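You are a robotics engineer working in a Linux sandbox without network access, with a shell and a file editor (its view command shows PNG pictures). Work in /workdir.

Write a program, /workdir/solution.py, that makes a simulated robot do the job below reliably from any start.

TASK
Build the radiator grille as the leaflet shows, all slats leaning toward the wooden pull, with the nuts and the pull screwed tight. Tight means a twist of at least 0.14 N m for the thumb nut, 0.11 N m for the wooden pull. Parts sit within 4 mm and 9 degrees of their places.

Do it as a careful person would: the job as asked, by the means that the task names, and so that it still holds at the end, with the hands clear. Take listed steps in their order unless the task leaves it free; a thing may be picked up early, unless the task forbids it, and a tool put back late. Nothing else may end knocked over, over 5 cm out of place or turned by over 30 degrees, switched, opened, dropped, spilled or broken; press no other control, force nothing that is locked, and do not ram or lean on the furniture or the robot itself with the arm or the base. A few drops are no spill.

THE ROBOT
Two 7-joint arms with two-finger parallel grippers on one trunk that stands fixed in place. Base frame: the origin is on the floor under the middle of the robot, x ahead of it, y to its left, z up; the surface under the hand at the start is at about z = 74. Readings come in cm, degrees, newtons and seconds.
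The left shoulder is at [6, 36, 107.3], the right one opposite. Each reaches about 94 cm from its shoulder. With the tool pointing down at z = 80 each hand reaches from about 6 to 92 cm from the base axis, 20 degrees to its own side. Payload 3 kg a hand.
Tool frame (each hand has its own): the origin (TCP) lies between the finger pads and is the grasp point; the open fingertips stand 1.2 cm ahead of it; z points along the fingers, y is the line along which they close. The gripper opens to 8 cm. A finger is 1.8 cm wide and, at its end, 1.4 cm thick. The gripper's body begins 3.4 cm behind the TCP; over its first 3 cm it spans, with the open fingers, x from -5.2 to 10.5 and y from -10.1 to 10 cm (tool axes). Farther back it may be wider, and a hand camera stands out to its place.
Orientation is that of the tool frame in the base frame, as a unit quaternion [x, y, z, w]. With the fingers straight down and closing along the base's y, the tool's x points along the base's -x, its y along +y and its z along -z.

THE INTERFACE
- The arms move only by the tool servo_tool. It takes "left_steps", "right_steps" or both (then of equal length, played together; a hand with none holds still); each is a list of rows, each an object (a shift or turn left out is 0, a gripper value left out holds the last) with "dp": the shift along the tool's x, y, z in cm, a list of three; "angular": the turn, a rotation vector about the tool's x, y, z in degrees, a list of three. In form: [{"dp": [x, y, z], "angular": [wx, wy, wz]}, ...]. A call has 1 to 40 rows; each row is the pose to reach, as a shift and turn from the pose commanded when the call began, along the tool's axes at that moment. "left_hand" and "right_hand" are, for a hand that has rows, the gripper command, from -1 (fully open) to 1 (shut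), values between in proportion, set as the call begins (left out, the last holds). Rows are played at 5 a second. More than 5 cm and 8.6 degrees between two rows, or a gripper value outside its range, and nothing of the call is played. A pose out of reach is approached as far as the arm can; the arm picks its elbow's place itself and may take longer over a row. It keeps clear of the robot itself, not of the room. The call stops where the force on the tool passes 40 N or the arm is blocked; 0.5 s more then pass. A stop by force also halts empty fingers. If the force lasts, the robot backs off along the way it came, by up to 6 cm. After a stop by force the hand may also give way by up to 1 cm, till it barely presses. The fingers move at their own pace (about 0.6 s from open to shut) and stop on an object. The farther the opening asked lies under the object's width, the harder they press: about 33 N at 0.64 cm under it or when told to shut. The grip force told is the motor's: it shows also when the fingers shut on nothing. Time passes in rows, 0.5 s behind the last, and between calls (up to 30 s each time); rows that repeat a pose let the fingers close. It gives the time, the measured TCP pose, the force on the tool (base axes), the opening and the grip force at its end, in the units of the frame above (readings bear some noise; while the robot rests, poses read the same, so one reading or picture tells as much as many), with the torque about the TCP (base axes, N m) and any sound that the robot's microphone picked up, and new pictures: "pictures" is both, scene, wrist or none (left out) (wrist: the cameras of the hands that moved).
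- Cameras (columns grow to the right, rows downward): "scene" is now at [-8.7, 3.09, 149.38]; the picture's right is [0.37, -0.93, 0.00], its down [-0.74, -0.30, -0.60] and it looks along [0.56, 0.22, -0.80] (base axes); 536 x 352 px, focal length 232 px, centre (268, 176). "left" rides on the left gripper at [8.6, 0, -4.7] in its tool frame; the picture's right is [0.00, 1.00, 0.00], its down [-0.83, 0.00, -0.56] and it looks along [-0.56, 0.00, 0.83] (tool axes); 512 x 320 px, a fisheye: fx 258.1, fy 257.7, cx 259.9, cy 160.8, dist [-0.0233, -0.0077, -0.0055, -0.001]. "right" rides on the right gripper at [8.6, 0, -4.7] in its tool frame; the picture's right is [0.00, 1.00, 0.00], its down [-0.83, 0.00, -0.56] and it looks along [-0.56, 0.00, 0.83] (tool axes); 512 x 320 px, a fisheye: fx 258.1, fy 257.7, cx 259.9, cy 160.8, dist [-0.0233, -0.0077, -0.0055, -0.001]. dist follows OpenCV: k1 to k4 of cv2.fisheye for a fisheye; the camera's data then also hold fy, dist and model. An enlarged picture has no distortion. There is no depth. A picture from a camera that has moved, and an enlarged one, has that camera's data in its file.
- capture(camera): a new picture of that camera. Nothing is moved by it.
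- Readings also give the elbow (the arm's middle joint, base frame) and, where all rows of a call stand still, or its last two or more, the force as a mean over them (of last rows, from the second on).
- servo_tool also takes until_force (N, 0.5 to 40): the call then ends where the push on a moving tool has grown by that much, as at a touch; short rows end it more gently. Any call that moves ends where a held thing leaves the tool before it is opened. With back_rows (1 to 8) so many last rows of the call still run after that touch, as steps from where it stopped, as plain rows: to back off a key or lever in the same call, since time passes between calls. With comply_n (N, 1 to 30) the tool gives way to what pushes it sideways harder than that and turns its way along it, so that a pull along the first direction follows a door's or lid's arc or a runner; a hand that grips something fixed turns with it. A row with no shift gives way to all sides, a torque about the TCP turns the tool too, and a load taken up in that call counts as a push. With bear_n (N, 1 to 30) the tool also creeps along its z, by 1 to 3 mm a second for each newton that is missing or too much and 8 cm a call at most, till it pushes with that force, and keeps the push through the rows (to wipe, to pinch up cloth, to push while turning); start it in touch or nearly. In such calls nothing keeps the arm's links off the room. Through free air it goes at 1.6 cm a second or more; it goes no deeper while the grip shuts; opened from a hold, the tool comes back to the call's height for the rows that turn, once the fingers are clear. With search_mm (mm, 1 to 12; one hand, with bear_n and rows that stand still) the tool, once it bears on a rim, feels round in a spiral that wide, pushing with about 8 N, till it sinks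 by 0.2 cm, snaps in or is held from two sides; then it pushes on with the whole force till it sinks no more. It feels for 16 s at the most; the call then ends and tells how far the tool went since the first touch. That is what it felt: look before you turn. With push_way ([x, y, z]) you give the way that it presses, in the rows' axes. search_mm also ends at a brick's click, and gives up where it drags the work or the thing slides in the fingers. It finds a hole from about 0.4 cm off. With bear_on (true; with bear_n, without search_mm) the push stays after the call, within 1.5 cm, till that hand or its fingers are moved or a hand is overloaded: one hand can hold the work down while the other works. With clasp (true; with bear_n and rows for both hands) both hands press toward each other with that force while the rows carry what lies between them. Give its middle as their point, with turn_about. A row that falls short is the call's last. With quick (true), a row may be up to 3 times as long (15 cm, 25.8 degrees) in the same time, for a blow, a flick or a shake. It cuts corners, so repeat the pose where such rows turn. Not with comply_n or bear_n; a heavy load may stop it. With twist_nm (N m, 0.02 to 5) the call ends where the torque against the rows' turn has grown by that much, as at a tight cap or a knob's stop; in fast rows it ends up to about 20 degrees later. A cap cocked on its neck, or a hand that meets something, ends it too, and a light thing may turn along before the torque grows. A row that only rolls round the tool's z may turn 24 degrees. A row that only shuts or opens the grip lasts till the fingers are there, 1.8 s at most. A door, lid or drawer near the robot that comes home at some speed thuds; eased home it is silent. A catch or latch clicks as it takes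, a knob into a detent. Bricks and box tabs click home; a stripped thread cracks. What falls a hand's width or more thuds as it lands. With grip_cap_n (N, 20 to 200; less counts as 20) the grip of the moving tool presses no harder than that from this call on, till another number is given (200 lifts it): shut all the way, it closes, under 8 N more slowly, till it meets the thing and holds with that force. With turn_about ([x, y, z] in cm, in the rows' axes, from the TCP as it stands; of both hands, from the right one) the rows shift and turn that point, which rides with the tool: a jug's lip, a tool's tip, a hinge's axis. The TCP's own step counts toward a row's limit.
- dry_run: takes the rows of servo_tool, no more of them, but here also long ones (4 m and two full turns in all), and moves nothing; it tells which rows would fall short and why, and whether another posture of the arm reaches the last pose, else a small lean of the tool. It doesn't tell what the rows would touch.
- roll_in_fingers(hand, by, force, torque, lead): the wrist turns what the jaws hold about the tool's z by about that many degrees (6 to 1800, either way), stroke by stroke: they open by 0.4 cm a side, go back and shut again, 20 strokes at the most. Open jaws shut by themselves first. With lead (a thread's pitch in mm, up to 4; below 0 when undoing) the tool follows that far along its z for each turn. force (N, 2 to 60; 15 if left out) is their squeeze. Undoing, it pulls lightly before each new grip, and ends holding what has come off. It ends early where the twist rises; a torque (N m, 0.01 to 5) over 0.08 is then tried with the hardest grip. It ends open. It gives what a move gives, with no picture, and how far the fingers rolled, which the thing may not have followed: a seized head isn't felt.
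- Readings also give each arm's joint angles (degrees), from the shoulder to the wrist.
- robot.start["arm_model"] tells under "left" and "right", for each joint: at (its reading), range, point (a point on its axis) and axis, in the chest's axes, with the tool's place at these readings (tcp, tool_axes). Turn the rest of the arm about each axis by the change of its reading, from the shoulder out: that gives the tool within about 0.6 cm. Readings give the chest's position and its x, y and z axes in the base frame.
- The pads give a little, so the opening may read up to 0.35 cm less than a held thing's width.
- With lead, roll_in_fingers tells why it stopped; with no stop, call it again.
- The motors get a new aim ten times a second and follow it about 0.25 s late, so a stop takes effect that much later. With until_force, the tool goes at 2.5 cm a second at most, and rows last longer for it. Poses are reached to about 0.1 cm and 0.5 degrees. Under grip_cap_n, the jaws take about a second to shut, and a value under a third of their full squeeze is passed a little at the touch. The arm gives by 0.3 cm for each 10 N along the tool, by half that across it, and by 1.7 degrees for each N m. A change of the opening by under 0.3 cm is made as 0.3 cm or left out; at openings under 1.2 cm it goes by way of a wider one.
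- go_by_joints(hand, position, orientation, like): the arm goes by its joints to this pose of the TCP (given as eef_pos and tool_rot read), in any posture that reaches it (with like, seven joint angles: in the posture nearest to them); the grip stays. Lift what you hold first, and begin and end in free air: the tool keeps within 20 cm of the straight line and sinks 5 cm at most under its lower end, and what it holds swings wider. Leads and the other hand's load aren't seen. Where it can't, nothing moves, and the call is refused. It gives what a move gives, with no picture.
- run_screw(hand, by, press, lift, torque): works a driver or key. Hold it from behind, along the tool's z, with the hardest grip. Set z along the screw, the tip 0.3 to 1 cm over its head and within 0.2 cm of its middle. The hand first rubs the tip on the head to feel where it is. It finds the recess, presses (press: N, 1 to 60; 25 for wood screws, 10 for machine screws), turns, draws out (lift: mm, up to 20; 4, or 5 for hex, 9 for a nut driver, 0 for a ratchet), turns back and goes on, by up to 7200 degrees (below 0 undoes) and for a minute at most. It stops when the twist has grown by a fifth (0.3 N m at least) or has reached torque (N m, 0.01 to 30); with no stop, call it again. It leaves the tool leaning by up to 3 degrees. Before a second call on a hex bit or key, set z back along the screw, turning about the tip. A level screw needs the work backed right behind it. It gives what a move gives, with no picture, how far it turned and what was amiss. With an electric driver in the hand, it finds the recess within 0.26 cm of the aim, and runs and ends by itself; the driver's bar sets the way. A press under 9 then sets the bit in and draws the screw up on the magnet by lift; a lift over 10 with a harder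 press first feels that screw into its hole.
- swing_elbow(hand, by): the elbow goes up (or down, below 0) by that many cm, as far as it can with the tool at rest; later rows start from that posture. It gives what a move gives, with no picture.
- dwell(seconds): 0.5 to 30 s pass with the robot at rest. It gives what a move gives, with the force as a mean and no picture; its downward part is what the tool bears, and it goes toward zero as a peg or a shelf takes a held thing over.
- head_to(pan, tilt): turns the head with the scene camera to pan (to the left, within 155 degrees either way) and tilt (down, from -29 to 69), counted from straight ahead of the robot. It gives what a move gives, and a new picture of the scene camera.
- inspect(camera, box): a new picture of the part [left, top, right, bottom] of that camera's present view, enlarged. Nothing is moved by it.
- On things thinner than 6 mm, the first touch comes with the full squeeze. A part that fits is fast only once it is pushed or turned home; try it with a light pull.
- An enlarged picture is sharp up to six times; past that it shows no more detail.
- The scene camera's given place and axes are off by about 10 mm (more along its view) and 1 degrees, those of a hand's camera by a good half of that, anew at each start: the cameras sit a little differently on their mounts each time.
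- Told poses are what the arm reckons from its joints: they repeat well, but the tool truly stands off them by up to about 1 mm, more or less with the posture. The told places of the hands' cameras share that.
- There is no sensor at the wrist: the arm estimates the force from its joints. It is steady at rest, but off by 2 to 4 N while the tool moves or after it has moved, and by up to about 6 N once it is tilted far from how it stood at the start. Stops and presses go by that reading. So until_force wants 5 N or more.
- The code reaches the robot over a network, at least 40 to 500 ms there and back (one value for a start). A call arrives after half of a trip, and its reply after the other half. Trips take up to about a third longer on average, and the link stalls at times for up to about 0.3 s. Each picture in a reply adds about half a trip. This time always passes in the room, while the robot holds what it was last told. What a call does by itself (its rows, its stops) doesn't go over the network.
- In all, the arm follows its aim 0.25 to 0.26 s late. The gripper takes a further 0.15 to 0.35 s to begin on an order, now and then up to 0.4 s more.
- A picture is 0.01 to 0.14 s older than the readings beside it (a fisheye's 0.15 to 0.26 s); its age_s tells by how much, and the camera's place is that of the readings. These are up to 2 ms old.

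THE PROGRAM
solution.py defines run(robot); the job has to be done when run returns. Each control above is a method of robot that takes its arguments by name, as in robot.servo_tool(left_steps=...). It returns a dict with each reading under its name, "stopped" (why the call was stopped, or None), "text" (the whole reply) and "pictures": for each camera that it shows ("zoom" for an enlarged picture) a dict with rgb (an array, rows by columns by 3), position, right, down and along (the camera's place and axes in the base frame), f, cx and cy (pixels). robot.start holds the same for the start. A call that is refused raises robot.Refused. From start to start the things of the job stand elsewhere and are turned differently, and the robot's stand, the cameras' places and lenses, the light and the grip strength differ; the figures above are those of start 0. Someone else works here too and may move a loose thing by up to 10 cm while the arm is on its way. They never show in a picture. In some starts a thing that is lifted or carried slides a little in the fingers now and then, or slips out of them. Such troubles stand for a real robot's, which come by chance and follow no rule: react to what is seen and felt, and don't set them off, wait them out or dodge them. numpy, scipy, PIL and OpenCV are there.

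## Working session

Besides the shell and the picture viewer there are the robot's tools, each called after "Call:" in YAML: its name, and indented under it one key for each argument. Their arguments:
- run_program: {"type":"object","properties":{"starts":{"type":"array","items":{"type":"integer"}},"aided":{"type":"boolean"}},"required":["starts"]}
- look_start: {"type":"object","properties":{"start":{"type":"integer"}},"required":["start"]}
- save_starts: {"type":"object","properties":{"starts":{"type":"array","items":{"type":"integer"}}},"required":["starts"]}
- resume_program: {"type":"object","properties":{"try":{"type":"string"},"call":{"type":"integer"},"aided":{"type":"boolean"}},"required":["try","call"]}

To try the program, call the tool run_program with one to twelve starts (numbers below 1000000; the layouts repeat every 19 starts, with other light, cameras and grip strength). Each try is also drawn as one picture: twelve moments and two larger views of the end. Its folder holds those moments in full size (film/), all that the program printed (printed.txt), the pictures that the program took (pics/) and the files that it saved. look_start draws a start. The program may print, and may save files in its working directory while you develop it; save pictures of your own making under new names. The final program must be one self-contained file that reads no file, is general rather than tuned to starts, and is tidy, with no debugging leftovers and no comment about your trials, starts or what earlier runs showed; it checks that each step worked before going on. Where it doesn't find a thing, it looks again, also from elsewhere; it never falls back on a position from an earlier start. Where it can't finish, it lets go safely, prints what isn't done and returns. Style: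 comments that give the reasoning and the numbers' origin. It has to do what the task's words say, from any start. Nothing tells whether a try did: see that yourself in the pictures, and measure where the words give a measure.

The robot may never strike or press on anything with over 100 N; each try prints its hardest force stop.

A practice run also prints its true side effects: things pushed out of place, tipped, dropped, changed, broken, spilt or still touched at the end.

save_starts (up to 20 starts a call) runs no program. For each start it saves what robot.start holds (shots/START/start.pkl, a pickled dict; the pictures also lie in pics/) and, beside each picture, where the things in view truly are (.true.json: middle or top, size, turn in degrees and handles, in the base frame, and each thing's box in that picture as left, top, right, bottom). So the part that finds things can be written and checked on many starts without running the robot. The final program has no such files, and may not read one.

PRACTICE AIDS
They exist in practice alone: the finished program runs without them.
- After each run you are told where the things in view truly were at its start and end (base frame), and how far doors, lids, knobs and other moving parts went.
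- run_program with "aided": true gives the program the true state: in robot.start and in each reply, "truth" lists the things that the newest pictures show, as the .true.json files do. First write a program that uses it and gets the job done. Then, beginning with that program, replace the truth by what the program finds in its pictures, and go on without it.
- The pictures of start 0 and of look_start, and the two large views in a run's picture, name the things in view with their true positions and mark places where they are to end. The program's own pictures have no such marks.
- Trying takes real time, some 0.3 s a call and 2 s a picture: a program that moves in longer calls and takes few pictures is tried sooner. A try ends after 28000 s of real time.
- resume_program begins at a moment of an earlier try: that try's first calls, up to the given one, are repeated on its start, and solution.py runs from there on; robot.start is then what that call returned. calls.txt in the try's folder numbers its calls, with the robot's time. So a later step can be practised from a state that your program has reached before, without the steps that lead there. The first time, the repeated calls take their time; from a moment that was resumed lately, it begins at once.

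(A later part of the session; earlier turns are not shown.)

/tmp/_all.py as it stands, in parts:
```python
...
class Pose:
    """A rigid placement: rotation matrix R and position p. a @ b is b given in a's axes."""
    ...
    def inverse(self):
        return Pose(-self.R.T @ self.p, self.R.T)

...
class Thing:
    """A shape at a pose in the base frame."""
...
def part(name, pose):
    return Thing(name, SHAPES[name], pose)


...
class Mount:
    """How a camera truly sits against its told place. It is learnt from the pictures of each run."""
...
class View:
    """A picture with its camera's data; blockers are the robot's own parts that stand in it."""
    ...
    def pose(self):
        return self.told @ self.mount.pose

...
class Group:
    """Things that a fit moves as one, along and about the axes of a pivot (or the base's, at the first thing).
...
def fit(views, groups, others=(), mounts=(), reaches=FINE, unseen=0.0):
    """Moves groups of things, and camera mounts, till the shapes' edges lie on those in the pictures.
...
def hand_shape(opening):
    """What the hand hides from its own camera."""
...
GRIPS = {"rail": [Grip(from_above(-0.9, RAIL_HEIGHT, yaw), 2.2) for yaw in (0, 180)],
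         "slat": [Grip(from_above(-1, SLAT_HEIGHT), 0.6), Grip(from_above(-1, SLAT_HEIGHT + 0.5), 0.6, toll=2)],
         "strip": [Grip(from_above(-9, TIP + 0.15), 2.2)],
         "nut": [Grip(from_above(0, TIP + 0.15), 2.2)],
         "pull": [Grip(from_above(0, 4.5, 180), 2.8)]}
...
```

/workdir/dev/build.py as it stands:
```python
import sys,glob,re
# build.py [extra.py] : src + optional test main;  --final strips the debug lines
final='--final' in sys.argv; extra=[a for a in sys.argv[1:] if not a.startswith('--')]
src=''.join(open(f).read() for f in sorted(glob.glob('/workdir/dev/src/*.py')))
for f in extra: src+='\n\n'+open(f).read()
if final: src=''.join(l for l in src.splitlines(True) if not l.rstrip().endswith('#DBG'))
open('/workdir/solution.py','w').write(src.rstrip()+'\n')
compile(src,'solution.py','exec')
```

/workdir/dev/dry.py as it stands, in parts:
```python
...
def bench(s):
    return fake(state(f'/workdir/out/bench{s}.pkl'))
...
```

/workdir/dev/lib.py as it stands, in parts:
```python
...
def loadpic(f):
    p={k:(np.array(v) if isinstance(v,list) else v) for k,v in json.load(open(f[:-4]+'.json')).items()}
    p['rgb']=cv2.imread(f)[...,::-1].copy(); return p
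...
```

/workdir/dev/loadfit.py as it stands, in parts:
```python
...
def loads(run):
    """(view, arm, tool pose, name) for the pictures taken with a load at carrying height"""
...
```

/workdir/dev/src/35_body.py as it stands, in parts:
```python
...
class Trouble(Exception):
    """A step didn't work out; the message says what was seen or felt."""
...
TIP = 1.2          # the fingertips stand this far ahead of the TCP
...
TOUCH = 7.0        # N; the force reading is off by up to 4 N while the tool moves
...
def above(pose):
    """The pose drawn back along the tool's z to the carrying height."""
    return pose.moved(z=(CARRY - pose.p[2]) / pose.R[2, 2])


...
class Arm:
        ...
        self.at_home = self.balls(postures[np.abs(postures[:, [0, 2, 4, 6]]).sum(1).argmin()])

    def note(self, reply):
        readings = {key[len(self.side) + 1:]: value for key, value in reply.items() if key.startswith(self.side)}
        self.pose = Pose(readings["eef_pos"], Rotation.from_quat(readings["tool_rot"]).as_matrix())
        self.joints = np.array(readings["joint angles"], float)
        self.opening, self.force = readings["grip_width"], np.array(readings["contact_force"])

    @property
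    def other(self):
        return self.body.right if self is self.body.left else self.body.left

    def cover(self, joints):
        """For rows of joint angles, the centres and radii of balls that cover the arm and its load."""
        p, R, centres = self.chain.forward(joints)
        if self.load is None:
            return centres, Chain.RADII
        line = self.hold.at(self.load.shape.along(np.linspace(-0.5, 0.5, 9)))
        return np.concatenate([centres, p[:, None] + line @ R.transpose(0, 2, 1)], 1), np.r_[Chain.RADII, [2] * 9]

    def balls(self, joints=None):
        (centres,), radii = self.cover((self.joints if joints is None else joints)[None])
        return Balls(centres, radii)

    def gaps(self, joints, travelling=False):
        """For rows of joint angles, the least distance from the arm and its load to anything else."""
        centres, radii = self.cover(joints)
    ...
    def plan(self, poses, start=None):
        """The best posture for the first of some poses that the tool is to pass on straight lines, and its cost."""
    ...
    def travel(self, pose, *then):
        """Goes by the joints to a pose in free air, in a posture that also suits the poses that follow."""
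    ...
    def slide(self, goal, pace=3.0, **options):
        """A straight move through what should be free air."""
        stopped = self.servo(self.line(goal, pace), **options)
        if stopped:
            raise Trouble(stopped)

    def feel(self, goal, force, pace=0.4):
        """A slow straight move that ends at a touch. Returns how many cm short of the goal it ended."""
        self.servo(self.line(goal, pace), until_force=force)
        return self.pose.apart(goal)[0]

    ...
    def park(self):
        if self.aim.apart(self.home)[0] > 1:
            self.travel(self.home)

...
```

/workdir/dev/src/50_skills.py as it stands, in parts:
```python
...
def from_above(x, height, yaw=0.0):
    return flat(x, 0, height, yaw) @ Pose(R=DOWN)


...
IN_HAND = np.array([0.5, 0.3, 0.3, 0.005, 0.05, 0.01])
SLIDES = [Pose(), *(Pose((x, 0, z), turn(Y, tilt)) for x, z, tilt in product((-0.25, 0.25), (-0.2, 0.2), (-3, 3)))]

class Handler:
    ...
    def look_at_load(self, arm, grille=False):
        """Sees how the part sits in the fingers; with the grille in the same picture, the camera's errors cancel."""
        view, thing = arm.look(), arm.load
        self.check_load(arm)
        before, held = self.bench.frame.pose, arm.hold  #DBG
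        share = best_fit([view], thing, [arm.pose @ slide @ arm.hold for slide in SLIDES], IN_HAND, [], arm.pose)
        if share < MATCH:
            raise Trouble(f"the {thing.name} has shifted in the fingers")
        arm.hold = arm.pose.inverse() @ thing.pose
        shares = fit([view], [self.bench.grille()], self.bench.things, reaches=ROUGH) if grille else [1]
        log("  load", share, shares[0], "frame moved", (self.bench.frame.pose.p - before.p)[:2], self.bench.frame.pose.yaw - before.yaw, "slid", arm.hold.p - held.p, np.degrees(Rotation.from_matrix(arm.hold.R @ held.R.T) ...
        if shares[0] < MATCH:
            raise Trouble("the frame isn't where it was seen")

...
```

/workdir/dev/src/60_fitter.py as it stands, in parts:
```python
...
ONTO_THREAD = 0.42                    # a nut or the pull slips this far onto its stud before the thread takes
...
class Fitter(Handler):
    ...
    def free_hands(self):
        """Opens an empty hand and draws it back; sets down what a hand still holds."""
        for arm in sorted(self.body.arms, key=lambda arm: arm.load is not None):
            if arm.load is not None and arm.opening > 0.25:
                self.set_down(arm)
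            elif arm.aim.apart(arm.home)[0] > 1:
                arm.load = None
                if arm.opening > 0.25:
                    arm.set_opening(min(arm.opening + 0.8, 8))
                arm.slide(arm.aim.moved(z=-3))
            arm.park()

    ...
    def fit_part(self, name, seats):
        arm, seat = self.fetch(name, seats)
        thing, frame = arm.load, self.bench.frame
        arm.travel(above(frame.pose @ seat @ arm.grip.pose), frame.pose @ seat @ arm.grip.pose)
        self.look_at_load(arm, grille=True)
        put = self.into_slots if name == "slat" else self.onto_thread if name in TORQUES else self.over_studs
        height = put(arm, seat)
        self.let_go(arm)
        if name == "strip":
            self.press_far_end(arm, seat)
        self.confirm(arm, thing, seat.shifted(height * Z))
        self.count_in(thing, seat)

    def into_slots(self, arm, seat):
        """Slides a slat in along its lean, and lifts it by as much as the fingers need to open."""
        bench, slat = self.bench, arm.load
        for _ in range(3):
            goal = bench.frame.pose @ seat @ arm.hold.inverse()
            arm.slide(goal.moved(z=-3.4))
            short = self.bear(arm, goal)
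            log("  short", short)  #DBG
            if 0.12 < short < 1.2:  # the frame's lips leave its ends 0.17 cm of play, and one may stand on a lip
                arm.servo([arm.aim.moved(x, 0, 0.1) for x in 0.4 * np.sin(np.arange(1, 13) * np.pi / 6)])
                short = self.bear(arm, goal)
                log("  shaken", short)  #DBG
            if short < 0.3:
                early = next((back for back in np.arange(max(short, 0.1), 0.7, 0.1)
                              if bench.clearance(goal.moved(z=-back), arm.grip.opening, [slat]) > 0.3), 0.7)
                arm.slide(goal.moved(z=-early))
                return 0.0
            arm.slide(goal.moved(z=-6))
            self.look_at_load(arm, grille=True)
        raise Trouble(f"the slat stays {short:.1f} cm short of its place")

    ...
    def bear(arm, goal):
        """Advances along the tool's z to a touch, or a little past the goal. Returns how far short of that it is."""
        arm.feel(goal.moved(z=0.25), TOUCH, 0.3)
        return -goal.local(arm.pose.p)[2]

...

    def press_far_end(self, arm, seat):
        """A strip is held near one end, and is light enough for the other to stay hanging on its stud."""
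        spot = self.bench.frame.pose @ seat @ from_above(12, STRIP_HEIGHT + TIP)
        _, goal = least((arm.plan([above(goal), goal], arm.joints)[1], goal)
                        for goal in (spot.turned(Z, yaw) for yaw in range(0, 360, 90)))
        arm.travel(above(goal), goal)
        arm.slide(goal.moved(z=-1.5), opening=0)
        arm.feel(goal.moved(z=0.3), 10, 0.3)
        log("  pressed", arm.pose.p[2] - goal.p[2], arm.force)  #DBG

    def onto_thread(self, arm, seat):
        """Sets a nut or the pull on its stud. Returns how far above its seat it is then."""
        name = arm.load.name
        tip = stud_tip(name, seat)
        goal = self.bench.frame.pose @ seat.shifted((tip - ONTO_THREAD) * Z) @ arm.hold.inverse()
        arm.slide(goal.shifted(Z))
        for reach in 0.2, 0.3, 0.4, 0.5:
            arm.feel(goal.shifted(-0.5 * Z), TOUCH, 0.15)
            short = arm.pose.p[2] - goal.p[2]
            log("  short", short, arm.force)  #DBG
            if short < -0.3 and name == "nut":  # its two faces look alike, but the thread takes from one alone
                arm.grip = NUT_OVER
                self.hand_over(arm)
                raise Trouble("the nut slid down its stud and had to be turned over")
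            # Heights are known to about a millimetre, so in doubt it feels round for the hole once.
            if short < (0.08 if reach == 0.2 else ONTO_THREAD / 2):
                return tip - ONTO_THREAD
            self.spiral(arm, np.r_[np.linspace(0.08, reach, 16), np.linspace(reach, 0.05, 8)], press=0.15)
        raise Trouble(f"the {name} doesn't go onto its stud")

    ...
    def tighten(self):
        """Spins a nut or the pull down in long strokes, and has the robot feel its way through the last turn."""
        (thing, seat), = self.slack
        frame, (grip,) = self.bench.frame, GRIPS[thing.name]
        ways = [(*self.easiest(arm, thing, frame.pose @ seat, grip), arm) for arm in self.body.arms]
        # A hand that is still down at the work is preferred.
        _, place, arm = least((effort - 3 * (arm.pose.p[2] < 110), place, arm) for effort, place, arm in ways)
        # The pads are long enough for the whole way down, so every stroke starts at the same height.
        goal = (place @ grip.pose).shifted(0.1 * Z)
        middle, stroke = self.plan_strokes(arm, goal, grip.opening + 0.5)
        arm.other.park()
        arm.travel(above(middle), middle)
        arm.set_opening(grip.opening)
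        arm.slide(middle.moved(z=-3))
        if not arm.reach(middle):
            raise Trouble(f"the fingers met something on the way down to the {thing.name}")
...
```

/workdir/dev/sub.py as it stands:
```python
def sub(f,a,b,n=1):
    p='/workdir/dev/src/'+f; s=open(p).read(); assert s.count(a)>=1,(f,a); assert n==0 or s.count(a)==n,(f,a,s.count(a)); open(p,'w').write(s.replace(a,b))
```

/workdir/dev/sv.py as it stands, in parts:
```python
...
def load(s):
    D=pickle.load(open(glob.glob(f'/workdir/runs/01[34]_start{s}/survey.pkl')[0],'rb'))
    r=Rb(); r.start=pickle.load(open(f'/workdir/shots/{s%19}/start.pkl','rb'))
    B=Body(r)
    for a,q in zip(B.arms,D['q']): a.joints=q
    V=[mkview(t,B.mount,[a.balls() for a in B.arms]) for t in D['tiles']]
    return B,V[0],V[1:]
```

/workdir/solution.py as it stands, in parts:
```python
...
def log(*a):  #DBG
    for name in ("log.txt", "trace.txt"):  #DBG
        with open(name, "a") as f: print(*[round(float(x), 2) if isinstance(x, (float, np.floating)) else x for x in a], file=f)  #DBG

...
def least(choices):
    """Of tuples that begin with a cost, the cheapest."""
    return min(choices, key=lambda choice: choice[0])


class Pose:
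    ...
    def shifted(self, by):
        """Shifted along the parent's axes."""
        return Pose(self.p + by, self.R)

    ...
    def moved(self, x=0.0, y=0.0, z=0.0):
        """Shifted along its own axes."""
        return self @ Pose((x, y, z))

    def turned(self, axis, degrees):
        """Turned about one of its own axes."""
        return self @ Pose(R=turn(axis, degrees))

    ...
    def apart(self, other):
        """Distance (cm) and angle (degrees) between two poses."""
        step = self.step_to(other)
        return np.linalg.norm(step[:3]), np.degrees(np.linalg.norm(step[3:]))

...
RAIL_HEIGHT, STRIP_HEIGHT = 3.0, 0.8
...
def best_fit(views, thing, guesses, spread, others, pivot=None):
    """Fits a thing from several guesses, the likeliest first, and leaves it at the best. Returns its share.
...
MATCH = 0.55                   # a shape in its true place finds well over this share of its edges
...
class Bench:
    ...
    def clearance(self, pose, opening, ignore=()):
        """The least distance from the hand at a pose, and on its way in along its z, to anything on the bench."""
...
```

View /workdir/out/a.png

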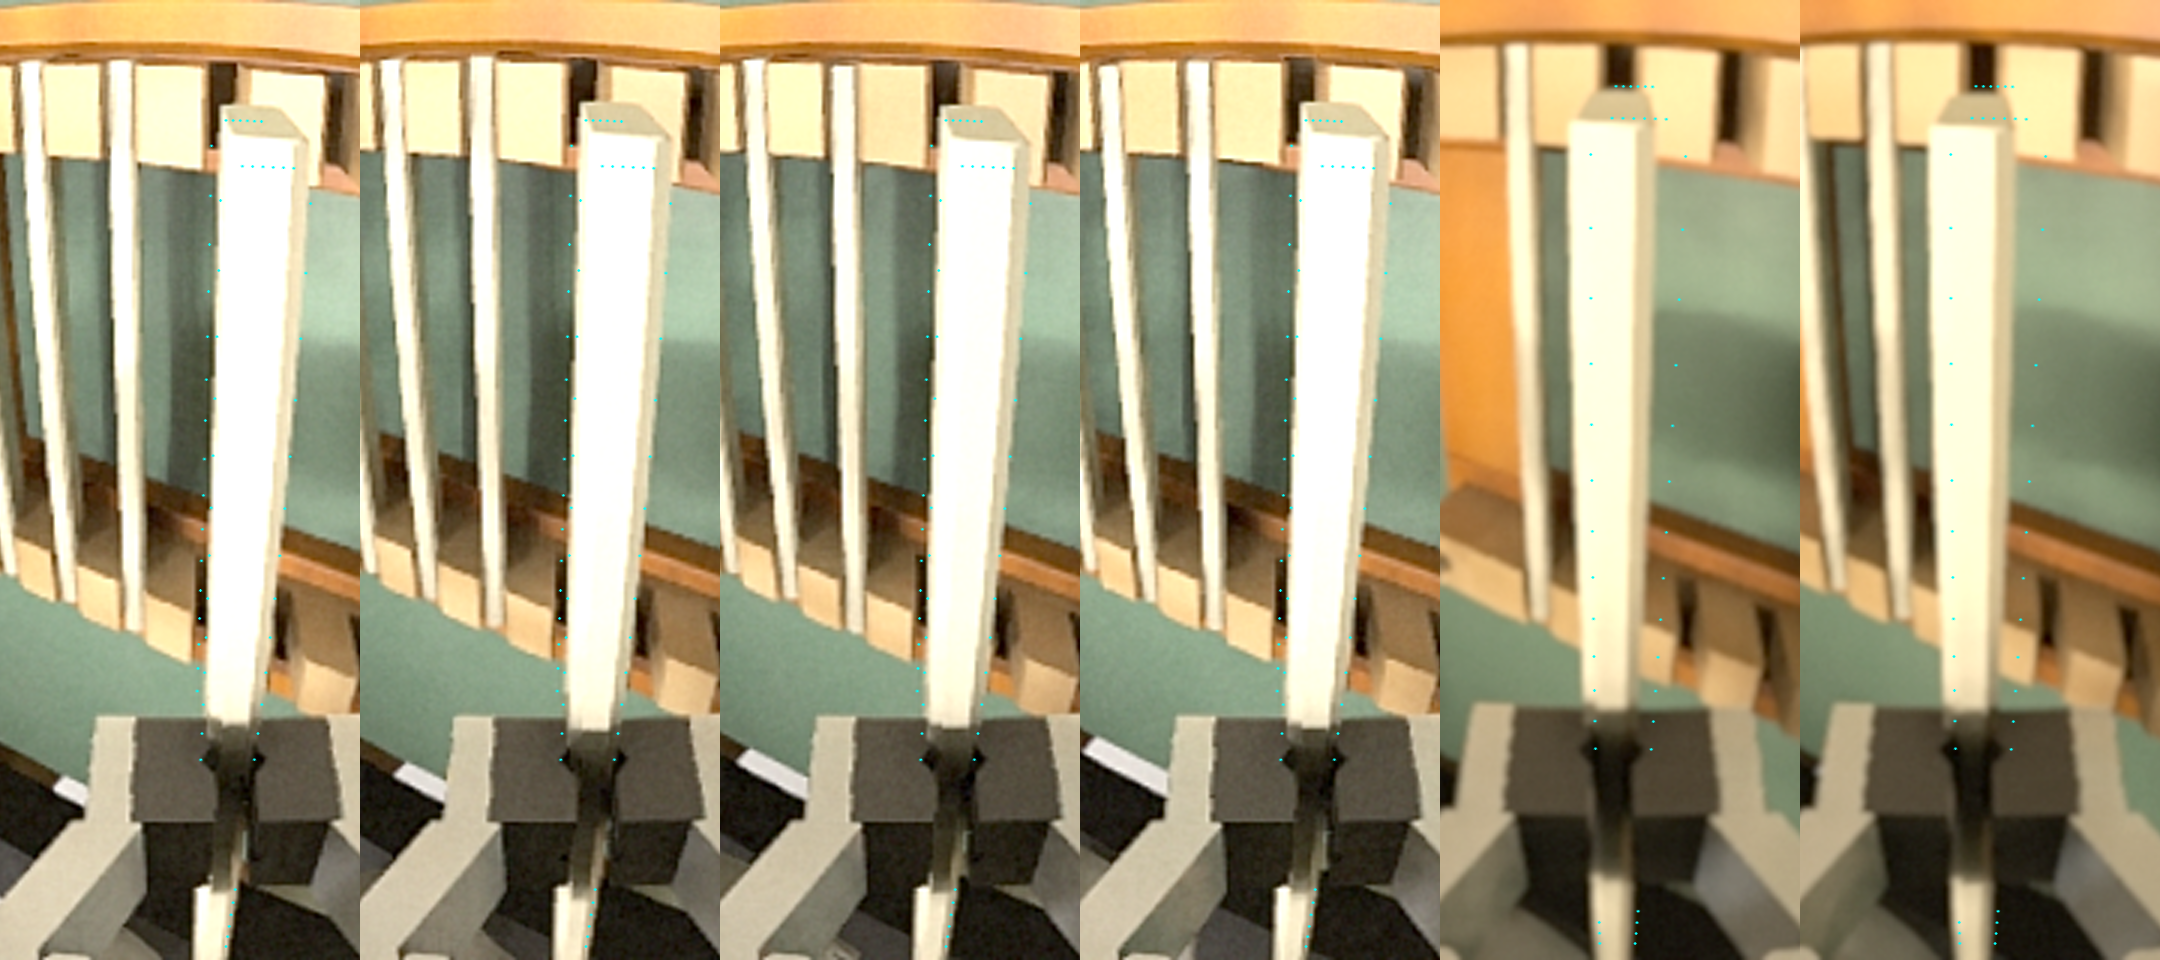

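```bash
cd /workdir/dev; ./r <<'E'
out=pickle.load(open('/tmp/loads.pkl','rb'))
last=None
for o in out:
    m=Mount(0,0); m.pose=Pose(*o['mount']); tool=Pose(*o['tool'])
    v=View(loadpic(o['f']),m,[Thing('hand',hand_shape(0.5),tool)])
    h0=GRIPS['slat'][0].pose.inverse()
    t=part('slat',tool@h0)
    sh,=fit([v],[Group([t],np.array([0.15,0.3,0,0.005,0,0.01]),tool)],reaches=(0.3,0.25,0.2,0.15,0.1,0.1))
    h=tool.inverse()@t.pose
    if o['run']!=last: print('\n'+o['run'][-2:],end=' ')
    last=o['run']
    print('%.2f:%+.2f,%+.2f'%(sh,*(h.p-h0.p)[:2]),end=' ')
E
```

```text
70 1.00:-0.02,+0.01 0.92:+0.07,+0.05 0.74:+0.00,+0.01 0.82:+0.07,+0.01 0.89:+0.08,+0.05 0.77:+0.08,+0.01 0.95:+0.01,+0.05 0.90:-0.00,+0.01 0.89:+0.06,+0.06 0.98:-0.03,-0.01 0.93:+0.03,-0.00 
71 1.00:+0.06,-0.04 0.78:+0.15,-0.06 0.76:+0.10,-0.05 0.85:+0.18,-0.06 0.89:+0.17,-0.05 0.78:+0.18,-0.05 0.81:+0.20,-0.06 1.00:+0.10,-0.04 0.96:+0.27,-0.05 0.87:+0.20,-0.06 0.84:+0.19,-0.06 
72 0.91:-0.06,-0.04 0.97:+0.05,-0.04 0.95:+0.07,-0.05 0.95:-0.01,-0.04 0.95:+0.05,-0.04 0.98:+0.03,-0.05 0.97:+0.02,-0.05 0.95:-0.09,-0.03 0.97:+0.01,-0.04 0.95:+0.02,-0.04 0.76:+0.06,-0.02 0.86:+0.14,-0.00 0.68:-0.04,-0.04 
73 0.93:-0.08,-0.07 0.94:+0.06,-0.07 0.91:+0.11,-0.07 0.98:+0.03,-0.07 0.98:-0.04,-0.08 0.88:+0.02,-0.07 0.90:+0.05,-0.07 0.95:+0.05,-0.07 0.94:+0.02,-0.08 0.94:+0.15,-0.08 0.94:+0.09,-0.08 
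74 1.00:-0.06,+0.04 0.74:-0.06,+0.09 0.98:-0.01,+0.04 0.87:-0.07,+0.05 1.00:-0.03,+0.05 0.96:-0.07,+0.06 1.00:-0.06,+0.05 1.00:-0.09,+0.03 0.88:-0.02,+0.06 0.87:-0.03,+0.03 0.98:-0.05,+0.05 
75 0.76:+0.16,-0.10 0.77:+0.07,-0.05 0.84:+0.08,-0.13 0.66:+0.14,-0.10 0.82:+0.05,-0.04 0.83:+0.09,-0.11 0.68:+0.12,-0.09 0.84:+0.04,-0.05 0.81:+0.05,-0.05 0.74:+0.10,-0.10 0.70:+0.20,-0.06 0.87:+0.16,-0.03 0.86:+0.07,-0.05 
76 0.82:-0.10,-0.13 0.85:+0.04,-0.09 0.84:+0.05,-0.09 0.82:+0.05,-0.09 0.65:+0.13,-0.11 0.82:+0.06,-0.09 0.77:+0.05,-0.10 0.89:-0.10,-0.19 0.77:+0.03,-0.09 0.90:+0.07,-0.09 0.75:+0.07,-0.09 
77 0.90:+0.13,+0.10 0.80:-0.05,+0.03 0.86:+0.14,+0.03 0.83:+0.16,+0.03 0.80:+0.19,+0.04 0.83:+0.16,+0.03 0.83:+0.19,+0.03 0.87:+0.11,+0.10 0.85:+0.17,+0.03 0.90:+0.14,+0.03 0.78:-0.01,+0.03 
78 1.00:-0.02,-0.14 0.96:+0.11,-0.19 0.97:+0.08,-0.19 0.94:+0.09,-0.19 0.99:+0.09,-0.18 0.93:+0.10,-0.19 0.93:+0.07,-0.19 0.99:-0.01,-0.16 0.93:+0.09,-0.18 0.98:+0.07,-0.18 0.93:+0.10,-0.19 
79 0.86:+0.08,-0.00 0.91:+0.00,+0.03 0.76:+0.23,-0.00 0.93:+0.20,-0.02 0.93:+0.17,-0.03 0.98:+0.03,+0.03 0.95:+0.14,-0.02 0.80:+0.20,-0.00 0.84:+0.14,-0.02 0.89:+0.14,+0.03 0.86:+0.07,+0.01 0.66:+0.09,+0.01 1.00:-0.10,+0.02 
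80 0.90:-0.08,-0.13 0.92:-0.03,-0.13 0.94:-0.05,-0.12 0.92:-0.02,-0.12 0.94:-0.02,-0.13 0.94:-0.09,-0.12 0.92:-0.06,-0.12 0.92:-0.07,-0.12 0.92:-0.02,-0.12 0.94:-0.06,-0.13 0.65:-0.03,-0.04 
81 0.98:+0.11,-0.05 0.88:+0.17,-0.05 0.92:+0.21,-0.06 0.82:+0.16,-0.06 0.92:+0.04,-0.09 0.82:+0.13,-0.07 0.90:+0.01,-0.06 0.92:-0.05,-0.05 0.86:+0.04,-0.06 0.86:+0.04,-0.07 0.84:+0.14,-0.06 
```

```bash
cd /workdir/dev; cp -r src src_bak9; python3 build.py --final; cp ../solution.py good_033.py; python3 - <<'E'
from sub import sub
sub('50_skills.py', '''SLIDES = [Pose(), *(Pose''', '''ON_EDGE = np.array([0.15, 0.3, 0, 0.005, 0, 0.01])  # a slat is seen on edge, which hardly tells how deep it sits
SLIDES = [Pose(), *(Pose''')
sub('50_skills.py', '''        share = best_fit([view], thing, [arm.pose @ slide @ arm.hold for slide in SLIDES], IN_HAND, [], arm.pose)
        if share < MATCH:
            raise Trouble(f"the {thing.name} has shifted in the fingers")
''', '''        share, = fit([view], [Group([thing], ON_EDGE, arm.pose)]) if arm.grip in GRIPS["slat"] else [0]
        if share < 0.7:
            share = best_fit([view], thing, [arm.pose @ slide @ arm.hold for slide in SLIDES], IN_HAND, [], arm.pose)
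        if share < MATCH:
            raise Trouble(f"the {thing.name} has shifted in the fingers")
''')
sub('60_fitter.py', '''        for _ in range(3):
            goal = bench.frame.pose @ seat @ arm.hold.inverse()
            arm.slide(goal.moved(z=-3.4))
            short = self.bear(arm, goal)
            log("  short", short)  #DBG
            if 0.12 < short < 1.2:  # the frame's lips leave its ends 0.17 cm of play, and one may stand on a lip
''', '''        # If it stops a little short twice over, it has more likely slid in the fingers; the look afterwards tells.
        for allowed in 0.35, 1.0, 1.0:
            goal = bench.frame.pose @ seat @ arm.hold.inverse()
            arm.slide(goal.moved(z=-3.8))
            short = self.bear(arm, goal)
            log("  short", short)  #DBG
            if 0.2 < short < 1.2:  # the frame's lips leave its ends 0.17 cm of play, and one may stand on a lip
''')
sub('60_fitter.py', '''            if short < 0.3:
                early = next((back for back in np.arange(max(short, 0.1), 0.7, 0.1)
                              if bench.clearance(goal.moved(z=-back), arm.grip.opening, [slat]) > 0.3), 0.7)
                arm.slide(goal.moved(z=-early))
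                return 0.0
''', '''            if short < allowed:
                poses = [goal.moved(z=-max(short, 0.1) - lift) for lift in np.linspace(0, 0.6, 7)]
                roomy = (pose for pose in poses if bench.clearance(pose, arm.grip.opening, [slat]) > 0.3)
                arm.slide(next(roomy, poses[-1]))
                return 0.0
''')
sub('60_fitter.py', '''            self.press_far_end(arm, seat)
''', '''            arm = self.press_far_end(seat)
''')
sub('60_fitter.py', '''    def press_far_end(self, arm, seat):
        """A strip is held near one end, and is light enough for the other to stay hanging on its stud."""
        spot = self.bench.frame.pose @ seat @ from_above(12, STRIP_HEIGHT + TIP)
        _, goal = least((arm.plan([above(goal), goal], arm.joints)[1], goal)
                        for goal in (spot.turned(Z, yaw) for yaw in range(0, 360, 90)))
        arm.travel(above(goal), goal)
        arm.slide(goal.moved(z=-1.5), opening=0)
        arm.feel(goal.moved(z=0.3), 10, 0.3)
        log("  pressed", arm.pose.p[2] - goal.p[2], arm.force)  #DBG
''', '''    def press_far_end(self, seat):
        """A strip is held near one end, and the other may stay hanging on its stud. Returns the arm that pressed."""
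        spot = self.bench.frame.pose @ seat @ from_above(12, STRIP_HEIGHT + TIP)
        goals = [spot.turned(Z, yaw) for yaw in range(0, 360, 90)]
        _, arm, goal = least((arm.plan([above(goal), goal], arm.joints)[1] + arm.call_out, arm, goal)
                             for arm, goal in product(self.body.arms, goals))
        arm.other.park()
        arm.travel(above(goal), goal)
        arm.slide(goal.moved(z=-1.5), opening=0)
        arm.feel(goal.moved(z=0.3), 10, 0.3)
        log("  pressed", arm.side, arm.pose.p[2] - goal.p[2], arm.force)  #DBG
        return arm
''')
sub('60_fitter.py', '''        # A hand that is still down at the work is preferred.
        _, place, arm = least((effort - 3 * (arm.pose.p[2] < 110), place, arm) for effort, place, arm in ways)
''', '''        _, place, arm = least((effort + arm.call_out, place, arm) for effort, place, arm in ways)
''')
sub('35_body.py', '''    def cover(self, joints):
''', '''    @property
    def parked(self):
        return self.aim.apart(self.home)[0] <= 1

    @property
    def call_out(self):
        """The effort of bringing this arm in, so that a hand that is already at the work is preferred."""
        return 3.0 * self.parked

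    def cover(self, joints):
''')
sub('35_body.py', '''        if self.aim.apart(self.home)[0] > 1:
            self.travel(self.home)''', '''        if not self.parked:
            self.travel(self.home)''')
sub('60_fitter.py', '''            elif arm.aim.apart(arm.home)[0] > 1:''', '''            elif not arm.parked:''')
sub('60_fitter.py', '''        arm.slide(goal.shifted(Z))
        for reach in 0.2, 0.3, 0.4, 0.5:
            arm.feel(goal.shifted(-0.5 * Z), TOUCH, 0.15)
            short = arm.pose.p[2] - goal.p[2]
''', '''        arm.slide(goal.shifted(1.3 * Z))
        enough = 0.08  # heights are known to about a millimetre, so in doubt it feels round for the hole once
        for reach in 0.2, 0.3, 0.4, 0.5:
            arm.feel(goal.shifted(-0.5 * Z), TOUCH, 0.15)
            short = arm.pose.p[2] - goal.p[2]
''')
sub('60_fitter.py', '''            # Heights are known to about a millimetre, so in doubt it feels round for the hole once.
            if short < (0.08 if reach == 0.2 else ONTO_THREAD / 2):
                return tip - ONTO_THREAD
''', '''            if short < enough:
                return tip - ONTO_THREAD
            enough = max(enough, ONTO_THREAD / 2, short - 0.27)  # if it has slid in the fingers, a drop tells the hole
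''')
E
./r <<'E'
out=pickle.load(open('/tmp/loads.pkl','rb'))
last=None
for o in out:
    m=Mount(0,0); m.pose=Pose(*o['mount']); tool=Pose(*o['tool'])
    v=View(loadpic(o['f']),m,[Thing('hand',hand_shape(0.5),tool)])
    h0=GRIPS['slat'][0].pose.inverse()
    t=part('slat',tool@h0)
    sh,=fit([v],[Group([t],ON_EDGE,tool)])
    h=tool.inverse()@t.pose
    if o['run']!=last: print('\n'+o['run'][-2:],end=' ')
    last=o['run']
    print('%.2f:%+.2f'%(sh,(h.p-h0.p)[0]),end=' ')
E
cd ../runs; for s in 70 71 72 73 74 75 76 77 78 79 80 81; do d=033_start$s; echo "== $s: $(awk '/^choose|^somehow/{k=$3; if(k!="slat")printf "| %s ",k} k!="slat"&&/^  short/{printf "%s ",$2} k!="slat"&&/ends/{printf "e%s%s%s ",$2,$3,$4} /pressed/{printf "p%s ",$2} /TROUBLE/&&k!="slat"{printf "T "}' $d/log.txt)"; done
```

```text
70 1.00:-0.02 0.92:+0.07 0.74:+0.00 0.82:+0.07 0.87:+0.08 0.77:+0.08 0.95:+0.01 0.92:-0.00 0.89:+0.06 0.98:-0.03 0.93:+0.03 
71 1.00:+0.06 0.78:+0.15 0.76:+0.10 0.84:+0.18 0.85:+0.17 0.80:+0.19 0.81:+0.20 1.00:+0.10 0.96:+0.27 0.87:+0.20 0.84:+0.19 
72 0.91:-0.06 0.97:+0.05 0.95:+0.07 0.95:-0.01 0.95:+0.05 0.98:+0.03 0.97:+0.02 0.95:-0.09 0.97:+0.01 0.95:+0.02 0.95:-0.19 0.86:+0.14 0.68:-0.04 
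73 0.93:-0.08 0.94:+0.06 0.89:+0.10 0.98:+0.03 0.98:-0.04 0.88:+0.02 0.92:+0.05 0.95:+0.05 0.96:+0.02 0.94:+0.15 0.96:+0.09 
74 1.00:-0.06 0.90:-0.06 0.98:-0.01 0.87:-0.07 1.00:-0.03 0.96:-0.07 0.66:-0.07 1.00:-0.09 0.93:-0.02 0.98:-0.03 0.98:-0.05 
75 0.76:+0.16 0.77:+0.07 0.84:+0.08 0.65:+0.14 0.82:+0.05 0.83:+0.09 0.75:+0.12 0.84:+0.04 0.81:+0.05 0.74:+0.10 0.70:+0.20 0.87:+0.16 0.85:+0.07 
76 0.85:-0.10 0.85:+0.04 0.84:+0.05 0.82:+0.05 0.65:+0.13 0.81:+0.06 0.77:+0.05 0.88:-0.10 0.79:+0.03 0.80:+0.07 0.76:+0.07 
77 0.89:+0.13 0.80:-0.05 0.88:+0.14 0.83:+0.16 0.80:+0.19 0.83:+0.16 0.83:+0.19 0.87:+0.11 0.85:+0.17 0.90:+0.14 0.78:-0.01 
78 1.00:-0.02 0.96:+0.11 0.96:+0.08 0.96:+0.08 0.97:+0.08 0.93:+0.10 0.92:+0.07 0.99:-0.01 0.91:+0.09 0.98:+0.07 0.93:+0.10 
79 0.86:+0.08 0.91:+0.00 0.76:+0.23 0.93:+0.20 0.93:+0.17 0.98:+0.03 0.93:+0.14 0.80:+0.20 0.84:+0.14 0.89:+0.14 0.84:+0.05 0.66:+0.09 1.00:-0.10 
80 0.90:-0.08 0.92:-0.03 0.94:-0.05 0.90:-0.02 0.94:-0.02 0.94:-0.09 0.92:-0.06 0.94:-0.07 0.92:-0.02 0.92:-0.06 0.65:-0.03 
81 0.98:+0.11 0.88:+0.17 0.92:+0.21 0.82:+0.16 0.92:+0.04 0.82:+0.13 0.96:+0.02 0.95:-0.05 0.88:+0.04 0.86:+0.04 0.82:+0.14 == 70: | rail e[-0.79-0.79][ 3.53 0.02 | rail e[-0.8-0.77][-0.4 0.02 | strip e[-1.41-1.19][ -0.02 T | strip e[-0.34-1.61][ e[-0.14-1.6] e[-1.28-1.29][0.9 -0.04 T | nut -0.04 | nut 0.05 | nut 0.63 0.28 0.28 0.27 T | nut T | nut -0.02 | nut | nut 0.35 -0.09 | pull | pull T | pull -0.06 
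== 71: | rail e[-0.85-0.76][-1.3 0.04 | rail e[-0.76-0.8] 0.02 | strip e[-1.38-1.2] -0.08 p0.01 | strip e[-1.24-1.15][ 0.54 -0.07 p0.03 | nut 0.38 0.38 -0.06 | nut -0.06 | nut -0.01 | nut | nut 0.01 | pull 0.36 0.02 
== 72: | rail e[-0.75-0.86][ 0.04 | rail e[-0.8-0.83][-0.8 0.05 | strip e[-1.45-1.21][-1.7 -0.03 p0.02 | strip e[-1.22-1.26][-1.1 0.15 p0.03 | nut 0.03 | nut -0.01 | nut 0.02 | nut 0.34 0.03 | pull | pull -0.07 
== 73: | rail e[-0.71-0.82][ 0.03 | rail e[-0.67-0.79][ 0.0 | strip e[-1.28-1.29][-0.6 -0.05 p0.09 | strip e[-1.160.02][ e[-1.29-1.24][ -0.04 p0.09 | nut 0.06 | nut 0.31 0.02 | nut -0.05 | nut 0.4 0.01 | pull 0.37 -0.09 
== 74: | rail e[-0.76-0.86][ 2.35 1.3 1.17 0.01 | rail e[-0.74-0.82][-0.3 2.39 0.08 | strip e[-1.-1.31][-0.9 -0.02 p0.03 | strip | strip e[-1.38-1.21][ -0.03 p0.01 | nut -0.02 | nut -0.02 | nut 0.06 | nut 0.01 | pull | pull 0.41 -0.03 
== 75: | rail e[-0.73-0.8] 0.04 | rail e[-0.79-0.81][ 2.47 0.03 | strip e[-0.96-1.17][-0.6 -0.06 p-0.02 | strip | strip e[-0.81-1.31][ -0.1 p-0.03 | nut T | nut -0.04 | nut 0.41 -0.04 | nut -0.11 | nut T | nut -0.45 T | nut 0.02 | pull 0.42 0.05 
== 76: | rail e[-0.66-0.79][-2.1 -0.0 | rail e[-0.75-0.79][ 0.03 | strip e[-1.24-1.26][ -0.07 p-0.04 | strip e[-0.38-1.18][0.4 e[-0.35-1.17][ e[-1.32-1.34][1.7 -0.07 p-0.04 | nut 0.44 0.04 | nut -0.01 | nut T | nut 0.35 0.0 | nut | nut 0.02 | pull | pull 0.39 -0.02 
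== 77: | rail e[-0.79-0.84][ 0.04 | rail e[-0.83-0.82][ 0.07 | strip e[-1.47-1.11][ 0.02 p0.04 | strip e[-1.14-1.33][ 0.03 p0.04 | nut T | nut 0.06 | nut 0.06 | nut 0.01 | nut | nut 0.06 | pull 0.44 -0.01 
== 78: | rail e[-0.7-0.85][ 0.05 | rail e[-0.84-0.72][ -0.01 | strip e[-1.68-1.19][0.4 0.46 0.01 p0.0 | strip e[-1.96-1.31][ 0.16 p0.02 | nut -0.04 | nut T | nut -0.02 | nut 0.05 | nut 0.01 | pull 0.38 0.06 
== 79: | rail e[-0.79-0.79][ 0.32 0.26 | rail | rail T | rail e[-0.79-0.8] 0.04 | strip e[-1.24-1.21][-0.9 -0.03 p0.12 | strip e[-1.36-1.32][-1.3 -0.01 p0.11 | nut 0.38 0.36 -0.04 | nut 0.02 | nut 0.12 0.12 | nut 0.37 -0.03 | pull 0.01 
== 80: | rail e[-0.74-0.86][-1.1 0.03 | rail e[-0.78-0.72][1.2 -0.02 | strip e[-1.42-1.22][3. -0.12 p-0.0 | strip e[-1.51-1.14][ -0.07 p-0.0 | nut -0.03 | nut 0.3 0.27 -0.16 | nut -0.02 | nut | nut -0.04 | pull 0.35 -0.12 
== 81: | rail e[-0.76-0.79][-0.7 0.07 | rail e[-0.71-0.74][ 3.57 -0.01 | strip e[-1.8-1.13][-1. 0.45 0.04 p-0.03 | strip e[-1.31-1.36][ 0.0 T | nut 0.38 -0.03 | nut 0.11 0.11 | nut 0.0 | nut 0.04 | pull 0.37 -0.04 
```

```bash
cd /workdir/dev; python3 - <<'E'
from sub import sub
sub('50_skills.py', '''        if share < 0.7:
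            share = best_fit([view], thing, [arm.pose @ slide''', '''        if share < 0.62:
            share = best_fit([view], thing, [arm.pose @ slide''')
E
python3 build.py --final; awk 'length>120{print FILENAME": "FNR": "length}' ../solution.py; python3 build.py; sed -n '/def look_at_load/,/def let_go/p' src/50_skills.py; sed -n '/def into_slots/,/def bear/p;/def onto_thread/,/def spiral/p' src/60_fitter.py
```

```text
    def look_at_load(self, arm, grille=False):
        """Sees how the part sits in the fingers; with the grille in the same picture, the camera's errors cancel."""
        view, thing = arm.look(), arm.load
        self.check_load(arm)
        before, held = self.bench.frame.pose, arm.hold  #DBG
        share, = fit([view], [Group([thing], ON_EDGE, arm.pose)]) if arm.grip in GRIPS["slat"] else [0]
        if share < 0.62:
            share = best_fit([view], thing, [arm.pose @ slide @ arm.hold for slide in SLIDES], IN_HAND, [], arm.pose)
        if share < MATCH:
            raise Trouble(f"the {thing.name} has shifted in the fingers")
        arm.hold = arm.pose.inverse() @ thing.pose
        shares = fit([view], [self.bench.grille()], self.bench.things, reaches=ROUGH) if grille else [1]
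        log("  load", share, shares[0], "frame moved", (self.bench.frame.pose.p - before.p)[:2], self.bench.frame.pose.yaw - before.yaw, "slid", arm.hold.p - held.p, np.degrees(Rotation.from_matrix(arm.hold.R @ held.R.T).as_rotvec()))  #DBG
        if shares[0] < MATCH:
            raise Trouble("the frame isn't where it was seen")

    def let_go(self, arm):
    def into_slots(self, arm, seat):
        """Slides a slat in along its lean, and lifts it by as much as the fingers need to open."""
        bench, slat = self.bench, arm.load
        # If it stops a little short twice over, it has more likely slid in the fingers; the look afterwards tells.
        for allowed in 0.35, 1.0, 1.0:
            goal = bench.frame.pose @ seat @ arm.hold.inverse()
            arm.slide(goal.moved(z=-3.8))
            short = self.bear(arm, goal)
            log("  short", short)  #DBG
            if 0.2 < short < 1.2:  # the frame's lips leave its ends 0.17 cm of play, and one may stand on a lip
                arm.servo([arm.aim.moved(x, 0, 0.1) for x in 0.4 * np.sin(np.arange(1, 13) * np.pi / 6)])
                short = self.bear(arm, goal)
                log("  shaken", short)  #DBG
            if short < allowed:
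                poses = [goal.moved(z=-max(short, 0.1) - lift) for lift in np.linspace(0, 0.6, 7)]
                roomy = (pose for pose in poses if bench.clearance(pose, arm.grip.opening, [slat]) > 0.3)
                arm.slide(next(roomy, poses[-1]))
                return 0.0
            arm.slide(goal.moved(z=-6))
            self.look_at_load(arm, grille=True)
        raise Trouble(f"the slat stays {short:.1f} cm short of its place")

    @staticmethod
    def bear(arm, goal):
    def onto_thread(self, arm, seat):
        """Sets a nut or the pull on its stud. Returns how far above its seat it is then."""
        name = arm.load.name
        tip = stud_tip(name, seat)
        goal = self.bench.frame.pose @ seat.shifted((tip - ONTO_THREAD) * Z) @ arm.hold.inverse()
        arm.slide(goal.shifted(1.3 * Z))
        enough = 0.08  # heights are known to about a millimetre, so in doubt it feels round for the hole once
        for reach in 0.2, 0.3, 0.4, 0.5:
            arm.feel(goal.shifted(-0.5 * Z), TOUCH, 0.15)
            short = arm.pose.p[2] - goal.p[2]
            log("  short", short, arm.force)  #DBG
            if short < -0.3 and name == "nut":  # its two faces look alike, but the thread takes from one alone
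                arm.grip = NUT_OVER
                self.hand_over(arm)
                raise Trouble("the nut slid down its stud and had to be turned over")
            if short < enough:
                return tip - ONTO_THREAD
            enough = max(enough, ONTO_THREAD / 2, short - 0.27)  # if it has slid in the fingers, a drop tells the hole
            self.spiral(arm, np.r_[np.linspace(0.08, reach, 16), np.linspace(reach, 0.05, 8)], press=0.15)
        raise Trouble(f"the {name} doesn't go onto its stud")

    @staticmethod
    def spiral(arm, radii, press=0.0):
```

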